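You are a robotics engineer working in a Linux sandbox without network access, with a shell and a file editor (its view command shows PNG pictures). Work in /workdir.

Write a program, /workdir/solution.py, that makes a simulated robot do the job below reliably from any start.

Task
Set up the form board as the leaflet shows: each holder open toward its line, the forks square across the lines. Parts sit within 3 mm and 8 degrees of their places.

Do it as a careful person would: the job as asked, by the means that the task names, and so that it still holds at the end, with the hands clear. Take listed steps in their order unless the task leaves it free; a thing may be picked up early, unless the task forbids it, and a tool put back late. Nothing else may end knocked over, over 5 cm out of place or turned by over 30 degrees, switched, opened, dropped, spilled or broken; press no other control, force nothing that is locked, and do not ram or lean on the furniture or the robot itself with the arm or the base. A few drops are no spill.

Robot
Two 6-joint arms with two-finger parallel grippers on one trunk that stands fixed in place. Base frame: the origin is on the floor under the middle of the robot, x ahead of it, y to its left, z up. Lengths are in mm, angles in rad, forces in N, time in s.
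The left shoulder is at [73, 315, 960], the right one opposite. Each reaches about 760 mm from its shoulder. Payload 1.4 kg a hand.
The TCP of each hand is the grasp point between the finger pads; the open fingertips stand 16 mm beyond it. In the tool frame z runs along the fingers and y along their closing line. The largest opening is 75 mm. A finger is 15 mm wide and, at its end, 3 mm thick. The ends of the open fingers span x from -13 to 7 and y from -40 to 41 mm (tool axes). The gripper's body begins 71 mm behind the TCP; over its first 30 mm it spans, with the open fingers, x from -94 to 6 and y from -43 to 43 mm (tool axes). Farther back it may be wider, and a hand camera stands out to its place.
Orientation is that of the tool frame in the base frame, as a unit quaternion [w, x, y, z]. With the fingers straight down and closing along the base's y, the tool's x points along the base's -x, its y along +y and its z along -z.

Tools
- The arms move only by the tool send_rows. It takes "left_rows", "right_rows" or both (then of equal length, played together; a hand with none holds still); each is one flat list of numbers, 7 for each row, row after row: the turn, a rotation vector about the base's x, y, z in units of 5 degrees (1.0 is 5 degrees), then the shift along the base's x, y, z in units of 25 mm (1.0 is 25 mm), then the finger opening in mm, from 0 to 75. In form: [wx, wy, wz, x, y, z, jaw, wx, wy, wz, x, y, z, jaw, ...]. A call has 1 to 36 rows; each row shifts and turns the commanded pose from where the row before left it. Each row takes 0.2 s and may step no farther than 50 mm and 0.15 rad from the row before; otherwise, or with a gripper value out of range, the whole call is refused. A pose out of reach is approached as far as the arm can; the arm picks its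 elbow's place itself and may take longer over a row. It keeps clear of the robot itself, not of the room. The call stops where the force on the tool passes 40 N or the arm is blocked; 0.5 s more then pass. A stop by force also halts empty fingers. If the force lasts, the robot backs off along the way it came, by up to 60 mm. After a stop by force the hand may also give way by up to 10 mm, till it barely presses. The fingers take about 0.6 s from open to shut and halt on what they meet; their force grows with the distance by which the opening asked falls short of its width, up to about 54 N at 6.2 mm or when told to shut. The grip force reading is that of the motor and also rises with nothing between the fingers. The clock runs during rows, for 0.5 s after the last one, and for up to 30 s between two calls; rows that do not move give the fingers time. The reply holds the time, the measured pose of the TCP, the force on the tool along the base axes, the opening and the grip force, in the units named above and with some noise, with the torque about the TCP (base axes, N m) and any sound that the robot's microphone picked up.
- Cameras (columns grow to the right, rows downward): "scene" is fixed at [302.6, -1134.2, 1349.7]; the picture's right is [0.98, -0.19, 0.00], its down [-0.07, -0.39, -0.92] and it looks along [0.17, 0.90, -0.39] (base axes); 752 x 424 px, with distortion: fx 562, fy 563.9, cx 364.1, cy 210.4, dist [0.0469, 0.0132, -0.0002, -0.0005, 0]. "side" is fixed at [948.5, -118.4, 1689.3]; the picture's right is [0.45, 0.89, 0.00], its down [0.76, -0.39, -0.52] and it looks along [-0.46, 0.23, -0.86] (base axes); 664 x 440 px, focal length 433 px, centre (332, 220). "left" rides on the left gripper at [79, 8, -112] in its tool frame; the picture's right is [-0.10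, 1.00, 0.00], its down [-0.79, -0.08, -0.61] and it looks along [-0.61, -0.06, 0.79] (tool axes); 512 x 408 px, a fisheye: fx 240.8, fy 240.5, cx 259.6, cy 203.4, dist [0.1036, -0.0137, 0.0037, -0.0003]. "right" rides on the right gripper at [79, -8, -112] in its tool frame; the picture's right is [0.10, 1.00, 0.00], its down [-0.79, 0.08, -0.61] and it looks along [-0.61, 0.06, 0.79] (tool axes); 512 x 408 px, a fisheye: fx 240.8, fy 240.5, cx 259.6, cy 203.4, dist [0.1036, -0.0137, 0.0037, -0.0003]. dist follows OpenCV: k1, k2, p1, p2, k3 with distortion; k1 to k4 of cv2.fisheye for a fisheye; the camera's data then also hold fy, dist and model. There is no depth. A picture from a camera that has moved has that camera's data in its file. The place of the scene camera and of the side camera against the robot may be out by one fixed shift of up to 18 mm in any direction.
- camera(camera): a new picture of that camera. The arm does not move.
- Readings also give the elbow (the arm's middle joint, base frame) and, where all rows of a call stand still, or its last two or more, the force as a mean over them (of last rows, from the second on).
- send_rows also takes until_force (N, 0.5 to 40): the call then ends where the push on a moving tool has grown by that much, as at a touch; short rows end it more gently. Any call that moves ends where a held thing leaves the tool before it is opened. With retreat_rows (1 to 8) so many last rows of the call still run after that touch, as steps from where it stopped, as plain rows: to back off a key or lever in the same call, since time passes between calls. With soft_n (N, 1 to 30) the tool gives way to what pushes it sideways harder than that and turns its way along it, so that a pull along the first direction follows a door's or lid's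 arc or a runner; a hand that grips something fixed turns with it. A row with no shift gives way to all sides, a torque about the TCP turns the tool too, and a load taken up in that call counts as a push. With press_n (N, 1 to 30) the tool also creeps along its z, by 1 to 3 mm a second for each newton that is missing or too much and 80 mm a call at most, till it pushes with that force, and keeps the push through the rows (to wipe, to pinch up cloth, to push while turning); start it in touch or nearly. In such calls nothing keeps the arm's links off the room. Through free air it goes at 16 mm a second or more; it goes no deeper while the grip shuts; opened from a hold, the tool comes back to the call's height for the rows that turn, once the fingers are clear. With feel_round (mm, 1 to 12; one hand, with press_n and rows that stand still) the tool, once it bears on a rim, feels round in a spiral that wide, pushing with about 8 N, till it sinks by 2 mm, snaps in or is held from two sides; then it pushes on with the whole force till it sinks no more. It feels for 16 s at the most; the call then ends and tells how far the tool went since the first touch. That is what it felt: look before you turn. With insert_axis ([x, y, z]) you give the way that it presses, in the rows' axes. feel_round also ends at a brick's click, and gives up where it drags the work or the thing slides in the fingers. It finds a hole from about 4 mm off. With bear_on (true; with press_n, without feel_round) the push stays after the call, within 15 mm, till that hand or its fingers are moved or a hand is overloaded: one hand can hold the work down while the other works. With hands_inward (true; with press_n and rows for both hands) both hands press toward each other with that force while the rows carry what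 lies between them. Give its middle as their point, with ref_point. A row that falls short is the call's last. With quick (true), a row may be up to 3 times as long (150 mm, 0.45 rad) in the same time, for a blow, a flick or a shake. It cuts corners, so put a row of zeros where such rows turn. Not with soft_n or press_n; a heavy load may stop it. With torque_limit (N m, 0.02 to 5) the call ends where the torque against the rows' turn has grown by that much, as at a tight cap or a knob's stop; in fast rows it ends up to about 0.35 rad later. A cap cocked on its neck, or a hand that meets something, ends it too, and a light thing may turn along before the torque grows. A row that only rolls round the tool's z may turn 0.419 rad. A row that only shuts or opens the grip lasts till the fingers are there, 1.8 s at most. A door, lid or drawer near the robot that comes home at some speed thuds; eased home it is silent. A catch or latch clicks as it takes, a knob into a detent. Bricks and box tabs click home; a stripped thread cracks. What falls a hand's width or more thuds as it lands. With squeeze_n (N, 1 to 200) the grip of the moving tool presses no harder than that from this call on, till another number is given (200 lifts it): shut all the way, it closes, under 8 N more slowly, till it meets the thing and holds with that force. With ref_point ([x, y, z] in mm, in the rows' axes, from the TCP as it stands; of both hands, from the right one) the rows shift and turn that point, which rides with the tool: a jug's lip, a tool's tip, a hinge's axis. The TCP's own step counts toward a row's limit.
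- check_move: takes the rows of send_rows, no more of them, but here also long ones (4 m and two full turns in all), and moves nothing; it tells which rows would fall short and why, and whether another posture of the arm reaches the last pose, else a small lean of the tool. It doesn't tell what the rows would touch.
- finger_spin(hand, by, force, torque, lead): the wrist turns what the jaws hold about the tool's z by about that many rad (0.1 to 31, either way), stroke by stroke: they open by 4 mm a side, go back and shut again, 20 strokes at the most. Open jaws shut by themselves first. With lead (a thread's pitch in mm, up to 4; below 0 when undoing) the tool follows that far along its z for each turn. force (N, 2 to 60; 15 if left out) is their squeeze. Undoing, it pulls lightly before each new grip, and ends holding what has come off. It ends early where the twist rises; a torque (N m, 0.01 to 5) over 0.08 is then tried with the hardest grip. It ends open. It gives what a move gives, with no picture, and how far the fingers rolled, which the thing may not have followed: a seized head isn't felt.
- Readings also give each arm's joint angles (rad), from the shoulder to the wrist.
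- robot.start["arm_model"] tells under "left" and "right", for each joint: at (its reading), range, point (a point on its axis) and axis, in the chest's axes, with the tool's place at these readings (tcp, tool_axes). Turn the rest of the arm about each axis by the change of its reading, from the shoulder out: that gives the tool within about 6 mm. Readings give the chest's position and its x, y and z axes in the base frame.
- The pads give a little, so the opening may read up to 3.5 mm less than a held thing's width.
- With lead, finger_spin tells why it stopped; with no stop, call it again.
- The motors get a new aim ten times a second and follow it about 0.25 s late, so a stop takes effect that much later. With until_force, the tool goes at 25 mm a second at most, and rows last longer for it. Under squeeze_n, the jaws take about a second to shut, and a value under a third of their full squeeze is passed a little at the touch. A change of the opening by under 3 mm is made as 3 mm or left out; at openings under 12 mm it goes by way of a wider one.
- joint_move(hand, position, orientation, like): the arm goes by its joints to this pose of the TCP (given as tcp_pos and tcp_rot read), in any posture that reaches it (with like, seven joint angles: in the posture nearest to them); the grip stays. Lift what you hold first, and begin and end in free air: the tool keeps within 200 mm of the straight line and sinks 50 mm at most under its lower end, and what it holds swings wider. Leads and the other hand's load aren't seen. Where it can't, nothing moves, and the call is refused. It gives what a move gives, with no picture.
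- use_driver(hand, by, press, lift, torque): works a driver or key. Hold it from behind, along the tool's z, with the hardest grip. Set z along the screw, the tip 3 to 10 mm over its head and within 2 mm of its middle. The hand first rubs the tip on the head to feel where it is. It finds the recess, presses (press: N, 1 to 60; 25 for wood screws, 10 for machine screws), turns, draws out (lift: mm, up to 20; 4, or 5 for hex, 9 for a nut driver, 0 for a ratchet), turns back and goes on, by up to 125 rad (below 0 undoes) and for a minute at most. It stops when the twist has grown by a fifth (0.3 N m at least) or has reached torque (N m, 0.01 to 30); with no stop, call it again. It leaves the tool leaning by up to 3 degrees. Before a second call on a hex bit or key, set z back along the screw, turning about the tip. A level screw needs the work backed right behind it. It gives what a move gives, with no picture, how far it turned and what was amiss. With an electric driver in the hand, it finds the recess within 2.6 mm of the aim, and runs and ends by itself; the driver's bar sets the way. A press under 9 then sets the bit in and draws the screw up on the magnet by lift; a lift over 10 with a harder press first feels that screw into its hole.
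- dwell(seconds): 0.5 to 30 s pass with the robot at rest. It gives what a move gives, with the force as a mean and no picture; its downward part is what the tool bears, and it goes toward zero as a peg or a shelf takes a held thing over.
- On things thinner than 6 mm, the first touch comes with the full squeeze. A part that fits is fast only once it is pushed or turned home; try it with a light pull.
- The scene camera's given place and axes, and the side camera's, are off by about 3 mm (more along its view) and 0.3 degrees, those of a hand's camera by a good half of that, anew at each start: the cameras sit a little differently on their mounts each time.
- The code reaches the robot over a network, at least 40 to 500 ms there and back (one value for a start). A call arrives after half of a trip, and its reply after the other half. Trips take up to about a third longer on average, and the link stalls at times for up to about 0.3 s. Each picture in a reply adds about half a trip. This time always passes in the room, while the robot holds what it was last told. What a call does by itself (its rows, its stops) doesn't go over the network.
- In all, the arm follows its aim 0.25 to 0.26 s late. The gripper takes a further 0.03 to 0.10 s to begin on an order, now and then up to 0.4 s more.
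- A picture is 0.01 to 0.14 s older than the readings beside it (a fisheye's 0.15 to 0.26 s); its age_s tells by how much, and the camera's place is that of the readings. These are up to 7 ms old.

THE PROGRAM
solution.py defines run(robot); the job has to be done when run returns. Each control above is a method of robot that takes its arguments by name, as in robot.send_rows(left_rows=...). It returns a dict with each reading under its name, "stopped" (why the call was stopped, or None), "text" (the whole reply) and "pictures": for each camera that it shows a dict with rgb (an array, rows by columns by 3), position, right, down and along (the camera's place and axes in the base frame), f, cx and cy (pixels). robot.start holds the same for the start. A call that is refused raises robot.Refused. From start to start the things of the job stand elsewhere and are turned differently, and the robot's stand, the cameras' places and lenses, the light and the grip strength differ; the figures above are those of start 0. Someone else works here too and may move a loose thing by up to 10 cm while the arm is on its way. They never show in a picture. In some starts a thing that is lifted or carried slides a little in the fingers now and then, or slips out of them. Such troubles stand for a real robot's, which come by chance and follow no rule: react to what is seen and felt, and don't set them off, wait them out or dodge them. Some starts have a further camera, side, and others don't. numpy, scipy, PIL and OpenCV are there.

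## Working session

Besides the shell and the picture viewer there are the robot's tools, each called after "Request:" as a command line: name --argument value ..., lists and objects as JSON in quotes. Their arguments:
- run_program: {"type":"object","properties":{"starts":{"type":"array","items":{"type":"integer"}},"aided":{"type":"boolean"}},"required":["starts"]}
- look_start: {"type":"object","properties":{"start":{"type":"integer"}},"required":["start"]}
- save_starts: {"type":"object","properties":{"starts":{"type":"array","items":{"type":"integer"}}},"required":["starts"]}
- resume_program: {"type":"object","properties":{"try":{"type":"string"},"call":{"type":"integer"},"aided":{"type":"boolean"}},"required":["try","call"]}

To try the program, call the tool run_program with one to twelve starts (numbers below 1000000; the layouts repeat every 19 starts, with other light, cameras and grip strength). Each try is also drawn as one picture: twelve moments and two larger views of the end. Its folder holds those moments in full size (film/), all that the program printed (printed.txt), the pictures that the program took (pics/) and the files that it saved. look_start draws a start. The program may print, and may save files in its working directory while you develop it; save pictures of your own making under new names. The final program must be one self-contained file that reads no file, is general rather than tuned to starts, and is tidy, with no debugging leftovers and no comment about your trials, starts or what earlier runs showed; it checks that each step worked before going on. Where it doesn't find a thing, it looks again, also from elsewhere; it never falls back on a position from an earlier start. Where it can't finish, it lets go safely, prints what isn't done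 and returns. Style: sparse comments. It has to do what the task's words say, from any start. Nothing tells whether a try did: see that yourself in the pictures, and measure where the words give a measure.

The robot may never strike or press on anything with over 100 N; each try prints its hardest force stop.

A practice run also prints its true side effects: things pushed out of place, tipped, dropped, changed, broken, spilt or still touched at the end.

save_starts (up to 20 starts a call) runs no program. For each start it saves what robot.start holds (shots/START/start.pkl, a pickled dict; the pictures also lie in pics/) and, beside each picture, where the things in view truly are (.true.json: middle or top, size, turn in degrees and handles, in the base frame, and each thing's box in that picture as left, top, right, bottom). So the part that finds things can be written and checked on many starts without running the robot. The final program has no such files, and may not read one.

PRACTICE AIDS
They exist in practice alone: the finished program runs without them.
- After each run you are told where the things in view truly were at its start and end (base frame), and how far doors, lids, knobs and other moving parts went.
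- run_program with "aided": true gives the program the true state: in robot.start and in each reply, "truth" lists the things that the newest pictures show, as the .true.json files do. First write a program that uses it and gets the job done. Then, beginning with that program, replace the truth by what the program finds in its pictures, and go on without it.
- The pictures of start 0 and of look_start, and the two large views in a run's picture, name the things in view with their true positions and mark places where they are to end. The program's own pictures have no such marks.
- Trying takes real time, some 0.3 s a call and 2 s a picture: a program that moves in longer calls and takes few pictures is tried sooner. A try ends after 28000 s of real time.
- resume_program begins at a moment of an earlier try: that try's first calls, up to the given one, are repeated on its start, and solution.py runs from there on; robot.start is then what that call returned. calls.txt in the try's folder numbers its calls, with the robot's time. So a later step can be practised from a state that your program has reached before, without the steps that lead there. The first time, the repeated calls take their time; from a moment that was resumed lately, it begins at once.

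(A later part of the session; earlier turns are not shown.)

```bash
cd /workdir && ls && wc -l src/* && cat dev/e4.py
```

```text
build.py
crop.py
dev
pics
runs
shots
solution.py
src
start0
truth.py
v
   231 src/10_base.py
   125 src/20_station.py
   130 src/25_parts.py
   200 src/30_view.py
   266 src/40_arm.py
    54 src/45_ground.py
   281 src/50_finding.py
   171 src/60_workplace.py
   217 src/65_lookout.py
   202 src/70_planning.py
   216 src/80_handling.py
   120 src/90_job.py
  2213 total

def run(robot):
    import os,traceback
    _LOG[0]=open('log.txt','w');robot=Recorder(robot);n=int(os.getcwd().split('start')[1])
    try:
        w=Job(robot);w.find_board();w.survey(w.bench_points(),1.1,6);w.take_stock()
        colour,goal=PLACES[{40:7,59:5,78:12,97:3,38:6,57:4,76:10}[n]]
        step=w.plan(w.loose(colour),goal);w.log_step(colour,goal,step);w.fetch(step)
        arm,part,H=w.hold[:3];m=part.model
        if m is FORK: w.hold=w.hold._replace(H=m.nearest(inv(step.grasp),H)@np.eye(4));w.hold.H[:3,3]+=carry(H,m.centre)-carry(w.hold.H,m.centre)
        H=w.hold.H
        cost,tools,_=w.options(arm,m,goal,inv(H)[None],w.ground(),False)
        w.go(arm,w.above(arm,tools[0],UP,arm.width),0);rng=np.random.default_rng(n);R=[]
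        for k in range(60):
            v=k%5;o=(0,2,4)[k//5%3];a=rng.uniform(0,2*PI)
            if k%5==0:
                if m is FORK: view=w.picture(arm);w.log('truth',_truth_err(w,m,view.tool@H))
                else: w.look_at_hold()
            H=w.hold.H;tool=shift((o*np.cos(a),o*np.sin(a),0))@w.tool_for(goal);at=lambda z:shift(UP*z)@tool
            arm.glide(shift(np.r_[rng.normal(size=2)*6,0])@at(42),at(28),at(17.5),speed=60)
            over=carry(arm.tool@H,-PIN_LENGTH*UP)-goal[:3,3];z1=np.nan
            if v==0: arm.glide(at(6),speed=25,free=False);z1=w.height();arm.glide(at(-6),speed=25,free=False)
            if v==1: arm.wiggle([at(z) for z in (17,9,3,-4)],[1,2,2,1])
            if v==2: arm.wiggle([at(z) for z in (17,9,3,-4)],[1,3.5,3.5,1])
            if v==3: arm.wiggle([at(z) for z in (17,8,6,5,4,-4)],[0,1.5,3,4.5,3,0])
            if v==4: arm.wiggle([at(z) for z in (17,8,4,0,-4,-4)],[0,2,4,6,3,0])
            end=carry(arm.tool@H,-PIN_LENGTH*UP)-goal[:3,3]+(0,0,14)
            w.log('try',v,o,over,'z1 %.1f'%z1,end,arm.force);R.append((v,o,*over,z1,*end,a));_pk.dump(R,open('tries.pkl','wb'))
            arm.glide(shift(UP*(26-w.height()))@arm.tool,speed=50,free=False);w.check_hold()
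    except Exception: traceback.print_exc(file=_LOG[0]);print(traceback.format_exc()[-200:])
```

```bash
cd /workdir && cat src/10_base.py src/20_station.py src/25_parts.py src/30_view.py
```

```text
"""Sets up the form board: holders, clip nests, guide posts and forks, in the leaflet's order.

All places are in the board's frame (origin in the middle of its top, x away from the robot,
y to the left). Every hand picture is registered on the board's drawing, which also calibrates
the arms. Parts are found by fitting their models to the pictures.
"""
import collections
import functools
import itertools

import cv2
import numpy as np
from scipy import ndimage
from scipy.optimize import least_squares
from scipy.spatial import ConvexHull, cKDTree
from scipy.spatial.transform import Rotation

PI = np.pi
UP = np.array([0.0, 0.0, 1.0])
rad = np.radians


# ---------------------------------------------------------------- poses

def unit(v):
    v = np.asarray(v, float)
    return v / np.maximum(np.linalg.norm(v, axis=-1, keepdims=True), 1e-12)


def norm(v):
    return np.linalg.norm(v, axis=-1)


def rot(v):
    v = np.asarray(v, float)
    if v.ndim == 1:
        return cv2.Rodrigues(v)[0]
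    return Rotation.from_rotvec(np.nan_to_num(v.reshape(-1, 3))).as_matrix().reshape(v.shape + (3,))


def rotvec(R):
    return Rotation.from_matrix(R.reshape(-1, 3, 3)).as_rotvec().reshape(R.shape[:-1])


def pose(R=np.eye(3), p=(0, 0, 0)):
    R, p = np.asarray(R, float), np.asarray(p, float)
    T = np.zeros(np.broadcast_shapes(R.shape[:-2], p.shape[:-1]) + (4, 4))
    T[..., :3, :3], T[..., :3, 3], T[..., 3, 3] = R, p, 1
    return T


def shift(p):
    return pose(p=p)


def turn(v):
    return pose(rot(v))


def twist(x):
    x = np.asarray(x, float)
    return pose(rot(x[..., :3]), x[..., 3:6])


def untwist(T):
    return np.concatenate([rotvec(T[..., :3, :3]), T[..., :3, 3]], -1)


def inv(T):
    R = np.swapaxes(T[..., :3, :3], -1, -2)
    return pose(R, -(R @ T[..., :3, 3:])[..., 0])


def carry(T, P):
    P = np.asarray(P, float)
    if T.ndim == 2:
        return P @ T[:3, :3].T + T[:3, 3]
    if P.ndim == 1:
        return T[..., :3, :3] @ P + T[..., :3, 3]
    return P @ np.swapaxes(T[..., :3, :3], -1, -2) + T[..., None, :3, 3]


def angle(a, b):
    return np.arccos(np.clip((unit(a) * unit(b)).sum(-1), -1, 1))


def align(a, b):
    """The shortest turn that takes direction a to direction b."""
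    axis = np.cross(a, b)
    if norm(axis) < 1e-9:
        axis = np.cross(a, [0.6, 0.8, 0.013])
    return rot(unit(axis) * angle(a, b))


def blend(A, B, t):
    return pose(rot(rotvec(B[:3, :3] @ A[:3, :3].T) * t) @ A[:3, :3], A[:3, 3] * (1 - t) + B[:3, 3] * t)


# ---------------------------------------------------------------- arm kinematics (base frame)

SIDE = {"left": 1, "right": -1}
Q_LOW = np.array([-2.583, -1.536, 0.035, -1.536, 0.035, -2.059])
Q_HIGH = np.array([3.019, 2.059, 3.054, 1.536, 3.107, 2.059])
Q_SQUARE = np.array([0, 0, PI / 2, PI / 2, PI / 2, 0])
JOINT_AT = np.array([[0, 0, 0], [20, 0, 0], [20, 0, 264], [265, 0, 324], [265, 0, 250], [265, 0, 250.0]])
FINGERS_DOWN = np.diag([-1.0, 1, -1])
UPPER_ARM, FOREARM, FOREARM_BEND = 264.0, np.hypot(245, 60), np.arctan2(60, 245)
LINK_MASS = np.array([1.5, 1.0, 0.47, 0.4, 0.7])
WRIST_LINK, WRIST_IN_TOOL = 74.0, np.array([-44, 0, -166.3])


def forward(side, q):
    """Tool pose, joint points and joint axes, from the arm's root."""
    q = np.asarray(q, float)
    axes = np.array([[0, 0, -side], [0, 1, 0], [0, 1, 0], [0, 1, 0], [side, 0, 0], [0, 0, side]], float)
    T = np.broadcast_to(np.eye(4), q.shape[:-1] + (4, 4))
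    points, directions = [], []
    for i in range(6):
        points.append(carry(T, JOINT_AT[i]))
        directions.append(T[..., :3, :3] @ axes[i])
        R = rot((q[..., i, None] - Q_SQUARE[i]) * axes[i])
        T = T @ pose(R, JOINT_AT[i] - R @ JOINT_AT[i])
    tool = T @ pose(FINGERS_DOWN, JOINT_AT[5] - FINGERS_DOWN @ WRIST_IN_TOOL)
    return tool, np.stack(points, -2), np.stack(directions, -2)


def inverse(side, T):
    """Joint angles for tool poses given from the arm's root; NaN where out of reach."""
    W = carry(T, WRIST_IN_TOOL)
    yaw = np.arctan2(W[..., 1], W[..., 0])
    M = rot(-yaw[..., None] * UP) @ T[..., :3, :3] @ FINGERS_DOWN
    pitch = np.arctan2(M[..., 0, 2], M[..., 2, 2])
    lean = -np.arcsin(np.clip(M[..., 1, 2], -1, 1))
    roll = np.arctan2(M[..., 1, 0], M[..., 1, 1])
    x = np.hypot(W[..., 0], W[..., 1]) - JOINT_AT[1, 0] + WRIST_LINK * np.sin(pitch)
    z = W[..., 2] + WRIST_LINK * np.cos(pitch)
    c = (x * x + z * z - UPPER_ARM ** 2 - FOREARM ** 2) / (2 * UPPER_ARM * FOREARM)
    bend = np.arccos(np.where(np.abs(c) <= 1, c, np.nan))
    q2 = np.arctan2(x, z) - np.arctan2(FOREARM * np.sin(bend), UPPER_ARM + FOREARM * np.cos(bend))
    q3 = bend + FOREARM_BEND
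    return np.stack([-side * yaw, q2, q3, pitch + PI - q2 - q3, PI / 2 + side * lean, side * roll], -1)


def gravity_torque(side, q):
    tool, points, axes = forward(side, q)
    centres = np.concatenate([(points[..., 1:5, :] + points[..., 2:, :]) / 2, carry(tool, (-40, 0, -95))[..., None, :]], -2)
    moments = np.cross(centres[..., None, :, :] - points[..., None, :], -9.81e-3 * UP)
    return ((moments * axes[..., None, :]).sum(-1) * LINK_MASS * (np.arange(6)[:, None] <= np.arange(1, 6))).sum(-1)


def joint_room(q):
    """How far the joints are from their ends and the elbow from straight."""
    room = np.minimum(q - Q_LOW, Q_HIGH - q).min(-1)
    return np.nan_to_num(np.minimum(room, (q[..., 2] - FOREARM_BEND - 0.1) / 2), nan=-1.0)


# ---------------------------------------------------------------- convex models

class Solid:
    def __init__(self, vertices, tag="body"):
        self.tag = tag
        self.vertices = np.asarray(vertices, float)
        hull = ConvexHull(self.vertices)
        _, first, face = np.unique(np.round(hull.equations, 4) + 0.0, axis=0, return_index=True, return_inverse=True)
        face = face.ravel()
        self.normals, self.offsets = hull.equations[first, :3], hull.equations[first, 3]
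        self.triangles = self.vertices[hull.simplices]
        self.edges = []
        for i, (corners, beside) in enumerate(zip(hull.simplices, hull.neighbors)):
            for k, j in enumerate(beside):
                if i < j and face[i] != face[j]:
                    a, b = self.vertices[np.delete(corners, k)]
                    self.edges.append((a, b, self.normals[face[i]], self.normals[face[j]]))

    def distance(self, P):
        return (self.normals @ P.reshape(-1, 3).T + self.offsets[:, None]).max(0).reshape(P.shape[:-1])

    def hit(self, origin, rays):
        """Distance along each ray to the solid, inf if it misses."""
        slope = self.normals @ rays.reshape(-1, 3).T
        with np.errstate(divide="ignore", invalid="ignore"):
            t = -(self.normals @ origin.reshape(-1, 3).T + self.offsets[:, None]) / slope
        near, far = np.where(slope < 0, t, -np.inf).max(0), np.where(slope >= 0, t, np.inf).min(0)
        return np.where((near < far) & (near > 0), near, np.inf).reshape(np.broadcast_shapes(origin.shape, rays.shape)[:-1])

    def moved(self, T):
        return Solid(carry(T, self.vertices), self.tag)


def box(x0, x1, y0, y1, z0, z1, tag="body"):
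    return Solid(list(itertools.product((x0, x1), (y0, y1), (z0, z1))), tag)


def lathe(profile, at=(0, 0), tag="body", sides=20):
    a = np.arange(sides) * 2 * PI / sides
    grow = 2 / (1 + np.cos(PI / sides))
    return Solid([(at[0] + grow * r * np.cos(t), at[1] + grow * r * np.sin(t), z) for r, z in profile for t in a], tag)


def rod(a, b, radius, tag="body", sides=6):
    a, b = np.asarray(a, float), np.asarray(b, float)
    return lathe([(radius, 0), (radius, norm(b - a))], tag=tag, sides=sides).moved(pose(align(UP, b - a), a))


def distance(solids, P):
    return np.min([s.distance(P) for s in solids], axis=0)


def depth(solids, origin, rays):
    return np.min([s.hit(origin, rays) for s in solids], axis=0)


def surface_points(solids, step):
    """Points spread over the outside of the solids, corners and edges first."""
    found = [s.vertices for s in solids]
    for s in solids:
        found += [np.linspace(a, b, int(norm(b - a) / step) + 2) for a, b, _, _ in s.edges]
    for s in solids:
        for a, b, c in s.triangles:
            n = int(2 * max(norm(b - a), norm(c - a), norm(c - b)) / step) + 1
            i, j = np.triu_indices(n + 1)
            found.append(a + np.outer(i, b - a) / n + np.outer(j - i, c - a) / n)
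    P = np.vstack(found)
    P = P[distance(solids, P) > -0.3]
    tree, free, keep = cKDTree(P), np.ones(len(P), bool), []
    for i in range(len(P)):
        if free[i]:
            keep.append(i)
            free[tree.query_ball_point(P[i], 0.7 * step)] = False
    return P[keep]


# ---------------------------------------------------------------- the board's drawing and the station

HOLDER_PLACES = {"red": (0, 200, -90), "blue": (118, 70, 180), "yellow": (-90, -202, 90), "green": (80, -200, 135)}
NEST_PLACES = [(0, 22, 0), (-90, -148, 0)]
POST_PLACES = [(25, 94, 0), (-27, -12, 0), (-55, -61, 0), (29, -108, 0)]
FORK_PLACES = [(0, 140, 0), (66, 70, 90), (0, -75, 0), (35, -155, 45), (-90, -105, 0)]
SPARE_HOLES = [(80, 150), (85, -10), (100, -70), (-75, 35)]
FORK_RACK_HOLES = [(x, y) for x in range(-125, 126, 50) for y in (308, 362)]
HOLDER_RACK_HOLES = [(x, y) for x in (86, 22, -42, -106) for y in (-306, -334)]
PIN_PITCH, PIN_LENGTH, TABLE = 28.0, 14.0, -20.0


def place_pose(place):
    return pose(rot(UP * rad(place[2])), (place[0], place[1], 0))


HOLDER_HOLES = [tuple(carry(place_pose(p), (s * PIN_PITCH / 2, 0, 0))[:2])
                for p in HOLDER_PLACES.values() for s in (-1, 1)]
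BOARD_HOLES = HOLDER_HOLES + [p[:2] for p in NEST_PLACES + POST_PLACES + FORK_PLACES] + SPARE_HOLES
HOLE_MARKS = np.array([(*h, -2.2) for h in BOARD_HOLES] + [(*h, 0) for h in FORK_RACK_HOLES + HOLDER_RACK_HOLES])

BOARD = box(-150, 150, -240, 240, TABLE, 0, "board")
STATION = [BOARD,
           box(-145, 145, 287, 383, TABLE, 0, "rack"), box(-145, 145, 275, 395, TABLE, TABLE + 3, "rack"),
           box(-140, 120, -354, -286, TABLE, 0, "rack"), box(-140, 120, -366, -274, TABLE, TABLE + 3, "rack"),
           box(245, 470, -665, -495, TABLE, 110, "bin"), box(285, 470, 495, 685, TABLE, 15, "coil")]
BENCH = box(-207, 470, -685, 685, TABLE - 30, TABLE, "bench")
LEAFLET = Solid([(x, y, TABLE + z) for x, z in ((0, 0), (193, 0), (140, 265), (150, 265)) for y in (-210, 210)], "leaflet")
LEAFLET_ZONE = box(170, 480, -340, 340, TABLE, 250)
SHOULDER_PLATE = box(-80, 162, -440, 440, 830, 895, "robot")


def drawn_lines():
    """The printed strokes as (points, width)."""
    def frame(place, corners):
        return carry(place_pose(place), [(x, y, 0) for x, y in corners])[:, :2]

    def ring(place, r):
        return frame(place, [(r * np.cos(a), r * np.sin(a)) for a in np.linspace(0, 2 * PI, 17)])

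    lines = [([(0, 177), (0, 36)], 6), ([(0, 8), (0, -120), (63.7, -183.7)], 6), ([(0, 70), (95, 70)], 3.5),
             ([(0, -35), (-55, -35), (-90, -70), (-90, -134)], 3.5), ([(-90, -162), (-90, -179)], 3.5),
             ([(143, 233), (-143, 233), (-143, -233), (143, -233), (143, 233)], 0.6),
             ([(-85, 227), (-137, 227), (-137, 83), (-85, 83), (-85, 227)], 0.5)]
    lines += [(frame(p, [(24, 20), (-25, 20), (-25, -20), (24, -20)]), 2) for p in HOLDER_PLACES.values()]
    lines += [(frame(p, [(15.5, 8.5), (-15.5, 8.5), (-15.5, -8.5), (15.5, -8.5), (15.5, 8.5)]), 0.8)
              for p in FORK_PLACES]
    return lines + [(ring(p, 11.9), 1.5) for p in POST_PLACES] + [(ring(p, 13.7), 0.8) for p in NEST_PLACES]


def line_marks():
    """Points on the strokes, clear of holes and crossings, with their directions and widths."""
    marks = []
    for k, (points, width) in enumerate(drawn_lines()):
        for a, b in zip(np.array(points[:-1], float), np.array(points[1:], float)):
            n = max(int(norm(b - a) / (4 if width > 1 else 7)), 1)
            ends = 0.5 if n < 3 else 1
            marks += [(*(a + (b - a) * t), *unit(b - a), width, k) for t in np.linspace(ends / n, 1 - ends / n, max(n - 1, 1))]
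    M = np.array(marks)
    gap = norm(M[:, None, :2] - M[None, :, :2]) - M[None, :, 4] / 2
    keep = (np.where(M[:, None, 5] != M[None, :, 5], gap, 99).min(1) > 3.5)
    keep &= norm(M[:, None, :2] - HOLE_MARKS[None, :, :2]).min(1) > 9.5
    M, zero = M[keep], np.zeros((keep.sum(), 1))
    return np.hstack([M[:, :2], zero]), np.hstack([M[:, 2:4], zero]), M[:, 4]


def ink_map():
    """Distance in mm from each square millimetre of the tops to the nearest print, hole or screw."""
    def at(points):
        return np.rint((np.array(points, float)[..., ::-1] + INK_ORIGIN[::-1]) * 16).astype(np.int32)

    blank = np.ones(2 * INK_ORIGIN, np.uint8)
    for points, width in drawn_lines():
        cv2.polylines(blank, [at(points)], False, 0, max(int(width), 1), shift=4)
    for spots, r in ((BOARD_HOLES, 7), (FORK_RACK_HOLES + HOLDER_RACK_HOLES + SCREWS, 5)):
        for p in spots:
            cv2.circle(blank, at(p).tolist(), 16 * r, 0, -1, shift=4)
    for x0, x1, y0, y1 in LETTERING:
        cv2.rectangle(blank, *at([(x0, y0), (x1, y1)]).tolist(), 0, -1, shift=4)
    return cv2.distanceTransform(blank, cv2.DIST_L2, 5)


SCREWS = [(132, 224), (132, -224), (-132, -224), (-132, 40)]
LETTERING = [(x - 7, x + 7, y - 10, y + 10) for x, y in ((-32, 200), (118, 32), (-122, -202), (122, -200))] + [
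    (-107, -91, 113, 197), (-119, -112, 92, 218), (-132, -124, 115, 196)]
INK_ORIGIN = np.array([160, 400])
INK = ink_map()
HOLES = cKDTree(HOLE_MARKS[:, :2])
LINE_POINTS, LINE_ALONG, LINE_WIDTH = line_marks()


# ---------------------------------------------------------------- the hand (tool frame)

def finger(sign):
    """One finger with its pad at y = 0, as two convex pieces."""
    tip = [(x, y, 15.5) for x in (6.5, -3) for y in (0, 3)]
    neck = [(6.5, 0.5, -7), (6.5, 6, -7), (-19, 0.5, -7), (-19, 4, -7)]
    root = [(6.5, 2.5, -64), (6.5, 24, -64), (6.5, 24, -48), (-82, 2.5, -64), (-90, 24, -64),
            (-60, 2, -46), (-90, 24, -59)]
    return [Solid(np.array(v) * (1, sign, 1), "finger") for v in (tip + neck, neck + root)]


FINGER = {1: finger(1), -1: finger(-1)}
HAND_BODY = [box(-94, 6, -43, 43, -92, -70, "hand"), box(-88, -70, -12, 12, -112, -92, "hand"),
             lathe([(30, -195), (30, -92)], (-44, 0), "hand", 12)]
SLIDE = {s: box(-8, 6.5, -34 * s, 24 * s, -72, -62, "hand") for s in (1, -1)}
CAMERA_ARM = [box(72, 100, -21, 21, -135, -107), rod((-15, 0, -122), (80, 0, -122), 9)]
FINGER_POINTS = np.vstack([P[(P[:, 2] > -12) == tip] for tip, step in ((True, 6.0), (False, 12.0))
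                           for P in [surface_points(FINGER[1], step)]]) + (0, 0.01, 0)
FINGERS = np.vstack([FINGER_POINTS, FINGER_POINTS * (1, -1, 1)])
BODY_POINTS = surface_points(HAND_BODY + CAMERA_ARM, 16.0)


def hand_depth(origin, rays, jaw):
    """Distance along rays (tool frame) to the hand."""
    d = depth(HAND_BODY, origin, rays)
    for s in (1, -1):
        d = np.minimum(d, depth(FINGER[s] + [SLIDE[s]], origin - (0, s * jaw / 2, 0), rays))
< truncated lines 351-412 >
...rid[-1:1:61j, -1:1:61j], 0, -1).reshape(-1, 2) * self.radius
        cell, rows = (self.radius / 30) ** 2, []
        grid = grid[norm(grid) < self.radius]
        grid = grid[np.argsort(np.rint(grid[:, 0] / 4) * 1e3 + grid[:, 1], kind="stable")]
        tag_of = np.array([TAGS.index(s.tag) for s in self.solids])
        for sight in SIGHTS:
            origins = self.middle + 100 * sight + grid @ align(UP, sight)[:, :2].T
            hits = np.array([s.hit(origins, -sight) for s in self.solids])
            far, tags = hits.min(0), tag_of[hits.argmin(0)]
            spots, areas = [], []
            for count, k in ((70, tags == 0), (30, tags > 0)):
                k = np.flatnonzero(k & np.isfinite(far))
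                areas += [len(k) * cell / count] * count
                spots += list(k[spread(count, len(k))]) if len(k) else [spots[0] if spots else far.argmin()] * count
            edge = self.outline(self.middle + 250 * sight)
            length = np.cumsum(norm(np.cross(edge.along, sight)))
            k = np.searchsorted(length, (np.arange(110) + 0.5) / 110 * length[-1])
            along = edge.along[k] / norm(np.cross(edge.along[k], sight))[:, None] * length[-1] / 110
            rows.append((origins[spots] - far[spots, None] * sight, areas, tags[spots], edge.points[k], along, edge.rim[k]))
        spots, areas, tags, points, along, rim = (np.array(x, np.float32) for x in zip(*rows))
        areas *= np.where(tags > 0, self.detail, 1)
        steel = distance([s for s in self.solids if s.tag == "body"], points) > 0.5
        weights = ((0.7 + 0.3 * rim) * np.where(steel, min(self.detail, 1), 1)).astype(np.float32)
        along /= (norm(along) * rim * weights).sum(1).mean()
        return Templates(spots, areas / areas.sum(1).mean(), tags.astype(np.int32), points, along, weights)

    def lookalikes(self):
        """Turns of the part that leave it looking much the same."""
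        turns = Rotation.create_group("O").as_matrix() if self.symmetry else np.array([np.eye(3), np.diag([1.0, -1, -1])])
        return pose(turns, self.centre - turns @ self.centre)

    def apart(self, A, B):
        """How far poses differ: in mm at the centre, and in rad beyond the part's symmetry."""
        turns = [angle(A[..., :3, 2], B[..., :3, 2])]
        if self.symmetry:
            a = angle(A[..., :3, 0], B[..., :3, 0])
            turns.append(a if self.symmetry == 1 else np.minimum(a, PI - a))
        return norm(carry(A, self.centre) - carry(B, self.centre)), np.max(turns, axis=0)

    def nearest(self, T, like):
        """The pose that is the same as T for this part and turned most like the other."""
        if not self.symmetry:
            return pose(align(like[:3, 2], T[:3, 2]) @ like[:3, :3], T[:3, 3])
        return T @ turn(UP * PI) if self.symmetry == 2 and T[:3, 0] @ like[:3, 0] < 0 else T

    def outline(self, eye):
        """The edge points seen from eye, their directions, lengths and whether they lie on the rim."""
        E = self.edge_table
        front1, front2 = (((eye - E[:, :3]) * E[:, k:k + 3]).sum(1) > 0 for k in (6, 9))
        rim = front1 != front2
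        keep = rim | (front1 & (E[:, 12] > 0))
        E, rim = E[keep], rim[keep]
        to = E[:, :3] + 0.05 * (E[:, 6:9] + E[:, 9:12]) - eye
        seen = depth(self.solids, eye, unit(to)) > norm(to) - 0.5
        return Outline(E[seen, :3], E[seen, 3:6] * E[seen, 13:], rim[seen])


def pin(x=0):
    return lathe([(2.7, -PIN_LENGTH), (3.7, 1 - PIN_LENGTH), (3.7, 0.3)], (x, 0), "steel", 12)


HOLDER = Model("holder", [box(-22.8, 22.8, -17.8, 17.8, 0.3, 9.2), box(-22.8, -16.1, -17.8, 17.8, 9.2, 29.6),
                          box(-16.1, 22.8, 12.9, 17.8, 9.2, 23.6), box(-16.1, 22.8, -17.8, -12.9, 9.2, 23.6),
                          pin(-14), pin(14)], 12, 1, 1.5, pins=((-14, 0), (14, 0)))
NEST = Model("nest", [lathe([(12, 0), (12, 29.7)]), pin(), lathe([(3.6, 29.6), (3.6, 29.8)], tag="bore", sides=12)], 14, 0, 2.0)
POST = Model("post", [lathe([(10, 0), (10, 4.4)]), lathe([(6.5, 4.4), (6.5, 54.3)]),
                      lathe([(9.6, 54.3), (9.6, 57.2)]), pin()], 28, 0, 1.5)
FORK = Model("fork", [box(-13.2, 13.2, -6.8, 6.8, 0, 12), pin()]
             + [rod((s * x0, 0, z0), (s * x1, 0, z1), 2.4, "steel", 10) for s in (1, -1)
                for x0, z0, x1, z1 in ((8.6, 12, 8.6, 46), (8.6, 46, 12.5, 60.5))], 8, 2, 0.5, 1.5)
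MODELS = {"red": HOLDER, "blue": HOLDER, "yellow": HOLDER, "green": HOLDER, "white": NEST, "orange": POST, "black": FORK}
PLACES = ([(colour, place_pose(p)) for colour, p in HOLDER_PLACES.items()] + [("white", place_pose(p)) for p in NEST_PLACES]
          + [("orange", place_pose(p)) for p in POST_PLACES] + [("black", place_pose(p)) for p in FORK_PLACES])
STOCK = collections.Counter(colour for colour, _ in PLACES)

# ---------------------------------------------------------------- pictures

def sample(image, uv):
    uv = np.asarray(uv, np.float32)
    flat = uv.reshape(-1, 2)
    if not len(flat):
        return np.zeros(uv.shape[:-1] + image.shape[2:], image.dtype)
    grid = np.resize(flat, (-(-len(flat) // 1024), 1024, 2))
    out = cv2.remap(image, grid, None, cv2.INTER_LINEAR, borderMode=cv2.BORDER_REPLICATE)
    return out.reshape((-1,) + image.shape[2:])[:len(flat)].reshape(uv.shape[:-1] + image.shape[2:])


def peak(score, steps):
    """Place and height of each row's maximum, between the samples."""
    k = np.clip(score.argmax(1), 1, len(steps) - 2)
    rows = np.arange(len(score))
    a, b, c = score[rows, k - 1], score[rows, k], score[rows, k + 1]
    between = np.clip(0.5 * (a - c) / np.minimum(a - 2 * b + c, -1e-9), -1, 1)
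    inner = (b >= a) & (b >= c)
    return steps[k] + between * (steps[1] - steps[0]), np.where(inner, b, -np.inf), k


FAR = 5000
NUDGE = 1e-4
NUDGES = [twist(d * NUDGE) for d in np.eye(6)]
Fix = collections.namedtuple("Fix", "T covariance at A b marks share expected")


class Lens:
    def __init__(self, picture):
        self.focal = np.array([picture["f"], picture.get("fy", picture["f"])])
        self.centre = np.array([picture["cx"], picture["cy"]])
        self.k = np.asarray(picture["dist"], float)
        self.size = np.array(picture["rgb"].shape[1::-1])
        self.grid = self.rays(np.stack(np.meshgrid(*map(np.arange, self.size)), -1))

    def stretch(self, t):
        t2 = t * t
        return 1 + t2 * (self.k[0] + t2 * (self.k[1] + t2 * (self.k[2] + t2 * self.k[3])))

    def project(self, X):
        r = np.hypot(X[..., 0], X[..., 1]) + 1e-9
        t = np.minimum(np.arctan2(r, X[..., 2]), 1.6)
        return X[..., :2] * (t * self.stretch(t) / r)[..., None] * self.focal + self.centre

    def rays(self, uv):
        xy = (np.asarray(uv, float) - self.centre) / self.focal
        t = d = norm(xy) + 1e-12
        for _ in range(8):
            t = d / self.stretch(t)
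        return np.concatenate([xy * (np.sin(t) / d)[..., None], np.cos(t)[..., None]], -1)

    def hand_depth(self, mount, jaw):
        coarse = hand_depth(mount[:3, 3], self.grid[::2, ::2] @ mount[:3, :3].T, jaw)
        return cv2.erode(self.full(np.minimum(coarse, FAR).astype(np.uint16)), np.ones((5, 5)))

    def full(self, half):
        return np.repeat(np.repeat(half, 2, 0), 2, 1)[:self.size[1], :self.size[0]]

    def inside(self, uv, border=3):
        return (((uv >= border) & (uv <= self.size - 1 - border)).all(-1)
                & (norm((uv - self.centre) / self.focal) < 1.16 - border / self.focal[0]))


class View:
    """A hand picture. T is the camera's pose, mount its pose in the tool frame."""

    def __init__(self, picture, lens, mount, T, jaw):
        self.raw, self.lens, self.mount, self.T, self.jaw = picture["rgb"], lens, mount, T, jaw
        self.hand = lens.hand_depth(mount, jaw)
        rgb = self.rgb
        self.ink = np.log(rgb.min(2) + 8)
        self.white = np.percentile(rgb.mean(2), 97)
        self.spots = self.dark_spots(rgb.mean(2))

    @property
    def rgb(self):
        return cv2.GaussianBlur(self.raw.astype(np.float32), (0, 0), 0.6)

    @property
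    def tool(self):
        return self.T @ inv(self.mount)

    def project(self, P, T=None):
        return self.lens.project(carry(inv(self.T if T is None else T), P))

    def rays(self, uv):
        return self.lens.rays(uv) @ self.T[:3, :3].T

    def doubt(self, point):
        """Covariance of the turn about a point, and of its shift, that the doubt in the camera's pose makes."""
        R = self.T[:3, :3]
        J = np.block([[R, np.zeros((3, 3))], [np.cross(R.T, point - self.T[:3, 3]).T, R]])
        return J @ self.covariance @ J.T

    def hand_at(self, uv):
        at = np.clip(np.rint(uv).astype(int), 0, self.lens.size - 1)
        return self.hand[at[..., 1], at[..., 0]]

    def unhidden(self, P, things=(), T=None):
        """Which points are in the picture and hidden neither by the hand nor by the things."""
        T = self.T if T is None else T
        uv, offset = self.project(P, T), P - T[:3, 3]
        reach, rays = norm(offset), unit(offset)
        seen = self.lens.inside(uv) & (self.hand_at(uv) > reach)
        for model, at in things:
            to = carry(at, model.middle) - T[:3, 3]
            near = seen & (norm(np.cross(rays, to)) < model.radius + 1)
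            if near.any():
                seen[near] = depth(model.solids, carry(inv(at), T[:3, 3]), rays[near] @ at[:3, :3]) > reach[near] - 1
        return seen

    @staticmethod
    def dark_spots(gray):
        """Middles of the round dark spots on a light ground."""
        ground = cv2.morphologyEx(gray, cv2.MORPH_CLOSE, cv2.getStructuringElement(cv2.MORPH_ELLIPSE, (27, 27)))
        dark = (ground - gray) / (ground + 1) * (ground > 0.45 * np.percentile(ground, 90))
        labels, _ = ndimage.label(dark > 0.45)
        spots = [(-99.0, -99.0)]
        for i, where in enumerate(ndimage.find_objects(labels)):
            m = labels[where] == i + 1
            if 3 <= m.sum() <= 400 and max(m.shape) < 3 * min(m.shape) and m.mean() > 0.5:
                y, x = ndimage.center_of_mass(m * (dark[where] - 0.4))
                spots.append((x + where[1].start, y + where[0].start))
        return np.array(spots)

    def match_marks(self, T, reach, things):
        """Pairs board marks with the picture: points, image normals, targets along them, and spreads."""
        holes = HOLE_MARKS[self.unhidden(HOLE_MARKS, things, T)]
        holes = holes[(T[2, 3] - holes[:, 2]) / norm(holes - T[:3, 3]) ** 2 > 1 / 900]
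        gap, k = cKDTree(self.spots).query(self.project(holes, T))
        expected = 2 * len(holes)
        holes, spots = holes[gap < reach + 0.5], self.spots[k[gap < reach + 0.5]]
        found = [(holes, np.tile(n, (len(holes), 1)), spots @ n, 0.2 + 45 / norm(holes - T[:3, 3]), np.ones(len(holes)))
                 for n in np.eye(2)]

        seen = self.unhidden(LINE_POINTS, things, T)
        P, along, width = LINE_POINTS[seen], LINE_ALONG[seen], LINE_WIDTH[seen]
        uv = self.project(P, T)
        tangent = unit(self.project(P + along, T) - uv)
        n = tangent[:, ::-1] * (1, -1)
        wide = width * np.abs(((self.project(P + np.cross(along, UP), T) - uv) * n).sum(1))
        steps = np.arange(-reach - 0.5, reach + 0.6, 0.5)

        def profile(aside):
            at = uv[:, None] + (steps + aside[:, None])[..., None] * n[:, None]
            return np.mean([sample(self.ink, at + s * tangent[:, None]) for s in (-1.5, 0, 1.5)], 0)

        core = np.maximum(wide / 2 - 1, 0.3)
        a, b = profile(-wide / 2 - 2), profile(wide / 2 + 2)
        ridge = (a + b - profile(-core) - profile(core)) / 2
        offset, height, k = peak(ridge - 0.6 * np.abs(a - b), steps)
        paper = np.minimum(a, b)[np.arange(len(k)), k] > np.log(0.45 * self.white)
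        good = paper & (height > 0.04 + 0.07 * np.minimum(wide, 3)) & (wide > 0.25) & (wide < 16)
        plain = 0.25 * ((wide > 1.2) & (wide < 16))
        found.append((P[good], n[good], ((uv * n).sum(1) + offset)[good], np.where(width[good] > 1, 0.45, 0.7), plain[good]))
        return [np.concatenate(x) for x in zip(*found)], expected + plain.sum()

    def register(self, start, covariance, things=(), T=None, widest=None):
        """Fits the camera's pose to the board's marks, given its expected pose and the covariance of that."""
        T = start if T is None else T
        prior = np.linalg.inv(covariance)
        spread = np.sqrt(np.trace(covariance[:3, :3]) + np.trace(covariance[3:, 3:]) / 200 ** 2) * self.lens.focal[0]
        widest = widest or np.clip(2.5 * spread, 3, 10)
        for reach in [r for r in (10, 7, 4.5, 3) if r <= widest] + [2, 2]:
            (P, n, target, sigma, worth), expected = self.match_marks(T, reach, things)
            for _ in range(4):
                uv = self.project(P, T)
                miss = target - (uv * n).sum(1)
                J = np.stack([((self.project(P, T @ d) - uv) * n).sum(1) / NUDGE for d in NUDGES], 1)
                w = 1 / sigma / (1 + (miss / (0.3 * reach)) ** 2)
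                A, b, at = J * w[:, None], miss * w, T
                T = T @ twist(np.linalg.solve(A.T @ A + prior, A.T @ b - prior @ untwist(inv(start) @ T)))
        marks = float(worth @ np.exp(-(miss / 1.2) ** 2))
        reduced = np.linalg.qr(np.vstack([np.c_[A, b], np.zeros((7, 7))]), mode="r")[:6]
        return Fix(T, np.linalg.inv(A.T @ A + prior), at, reduced[:, :6], reduced[:, 6], marks, marks / max(expected, 1), expected)

    def board_white(self):
        P = np.stack(np.meshgrid(np.arange(-140, 141, 7), np.arange(-230, 231, 7), [0.0]), -1).reshape(-1, 3)
        seen = sample(self.rgb, self.project(P[self.unhidden(P)]))
        return np.median(seen[seen.sum(1) >= np.median(seen.sum(1))], 0) if len(seen) > 40 else np.full(3, self.white)

    def board_guesses(self, T, count=8):
        """Camera poses that lay the board's holes on the dark spots; only T's height and tilt need be near."""
        votes = []
        yaws = rot(UP * rad(np.arange(-30, 31, 3.0))[:, None])
        holes = HOLE_MARKS @ np.swapaxes(yaws, 1, 2)
        for ax, ay in itertools.product(rad(np.arange(-8, 9, 2.0)), repeat=2):
            R = rot((ax, ay, 0)) @ T[:3, :3]
            rays = self.lens.rays(self.spots[1:]) @ R.T
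            rays = rays[rays[:, 2] < -0.4]
            centres = (rays * T[2, 3] / -rays[:, 2:])[None, :, None, :2] - holes[:, None, :, :2]
            for yaw, found in zip(yaws, centres):
                cell = np.clip(found.reshape(-1, 2) / 6 + 100, 0, 199).astype(int)
                grid = np.bincount(cell @ (200, 1), minlength=200 ** 2).reshape(200, 200).astype(np.float32)
                grid = cv2.GaussianBlur(grid[1:-1, 1:-1], (3, 3), 1.0)
                best = (np.array(np.unravel_index(grid.argmax(), grid.shape)) - 98.5) * 6
                votes.append((grid.max(), inv(pose(yaw, (*best, 0))) @ pose(R, (0, 0, T[2, 3]))))
        return [v[1] for v in sorted(votes, key=lambda v: -v[0])[:count]]
```

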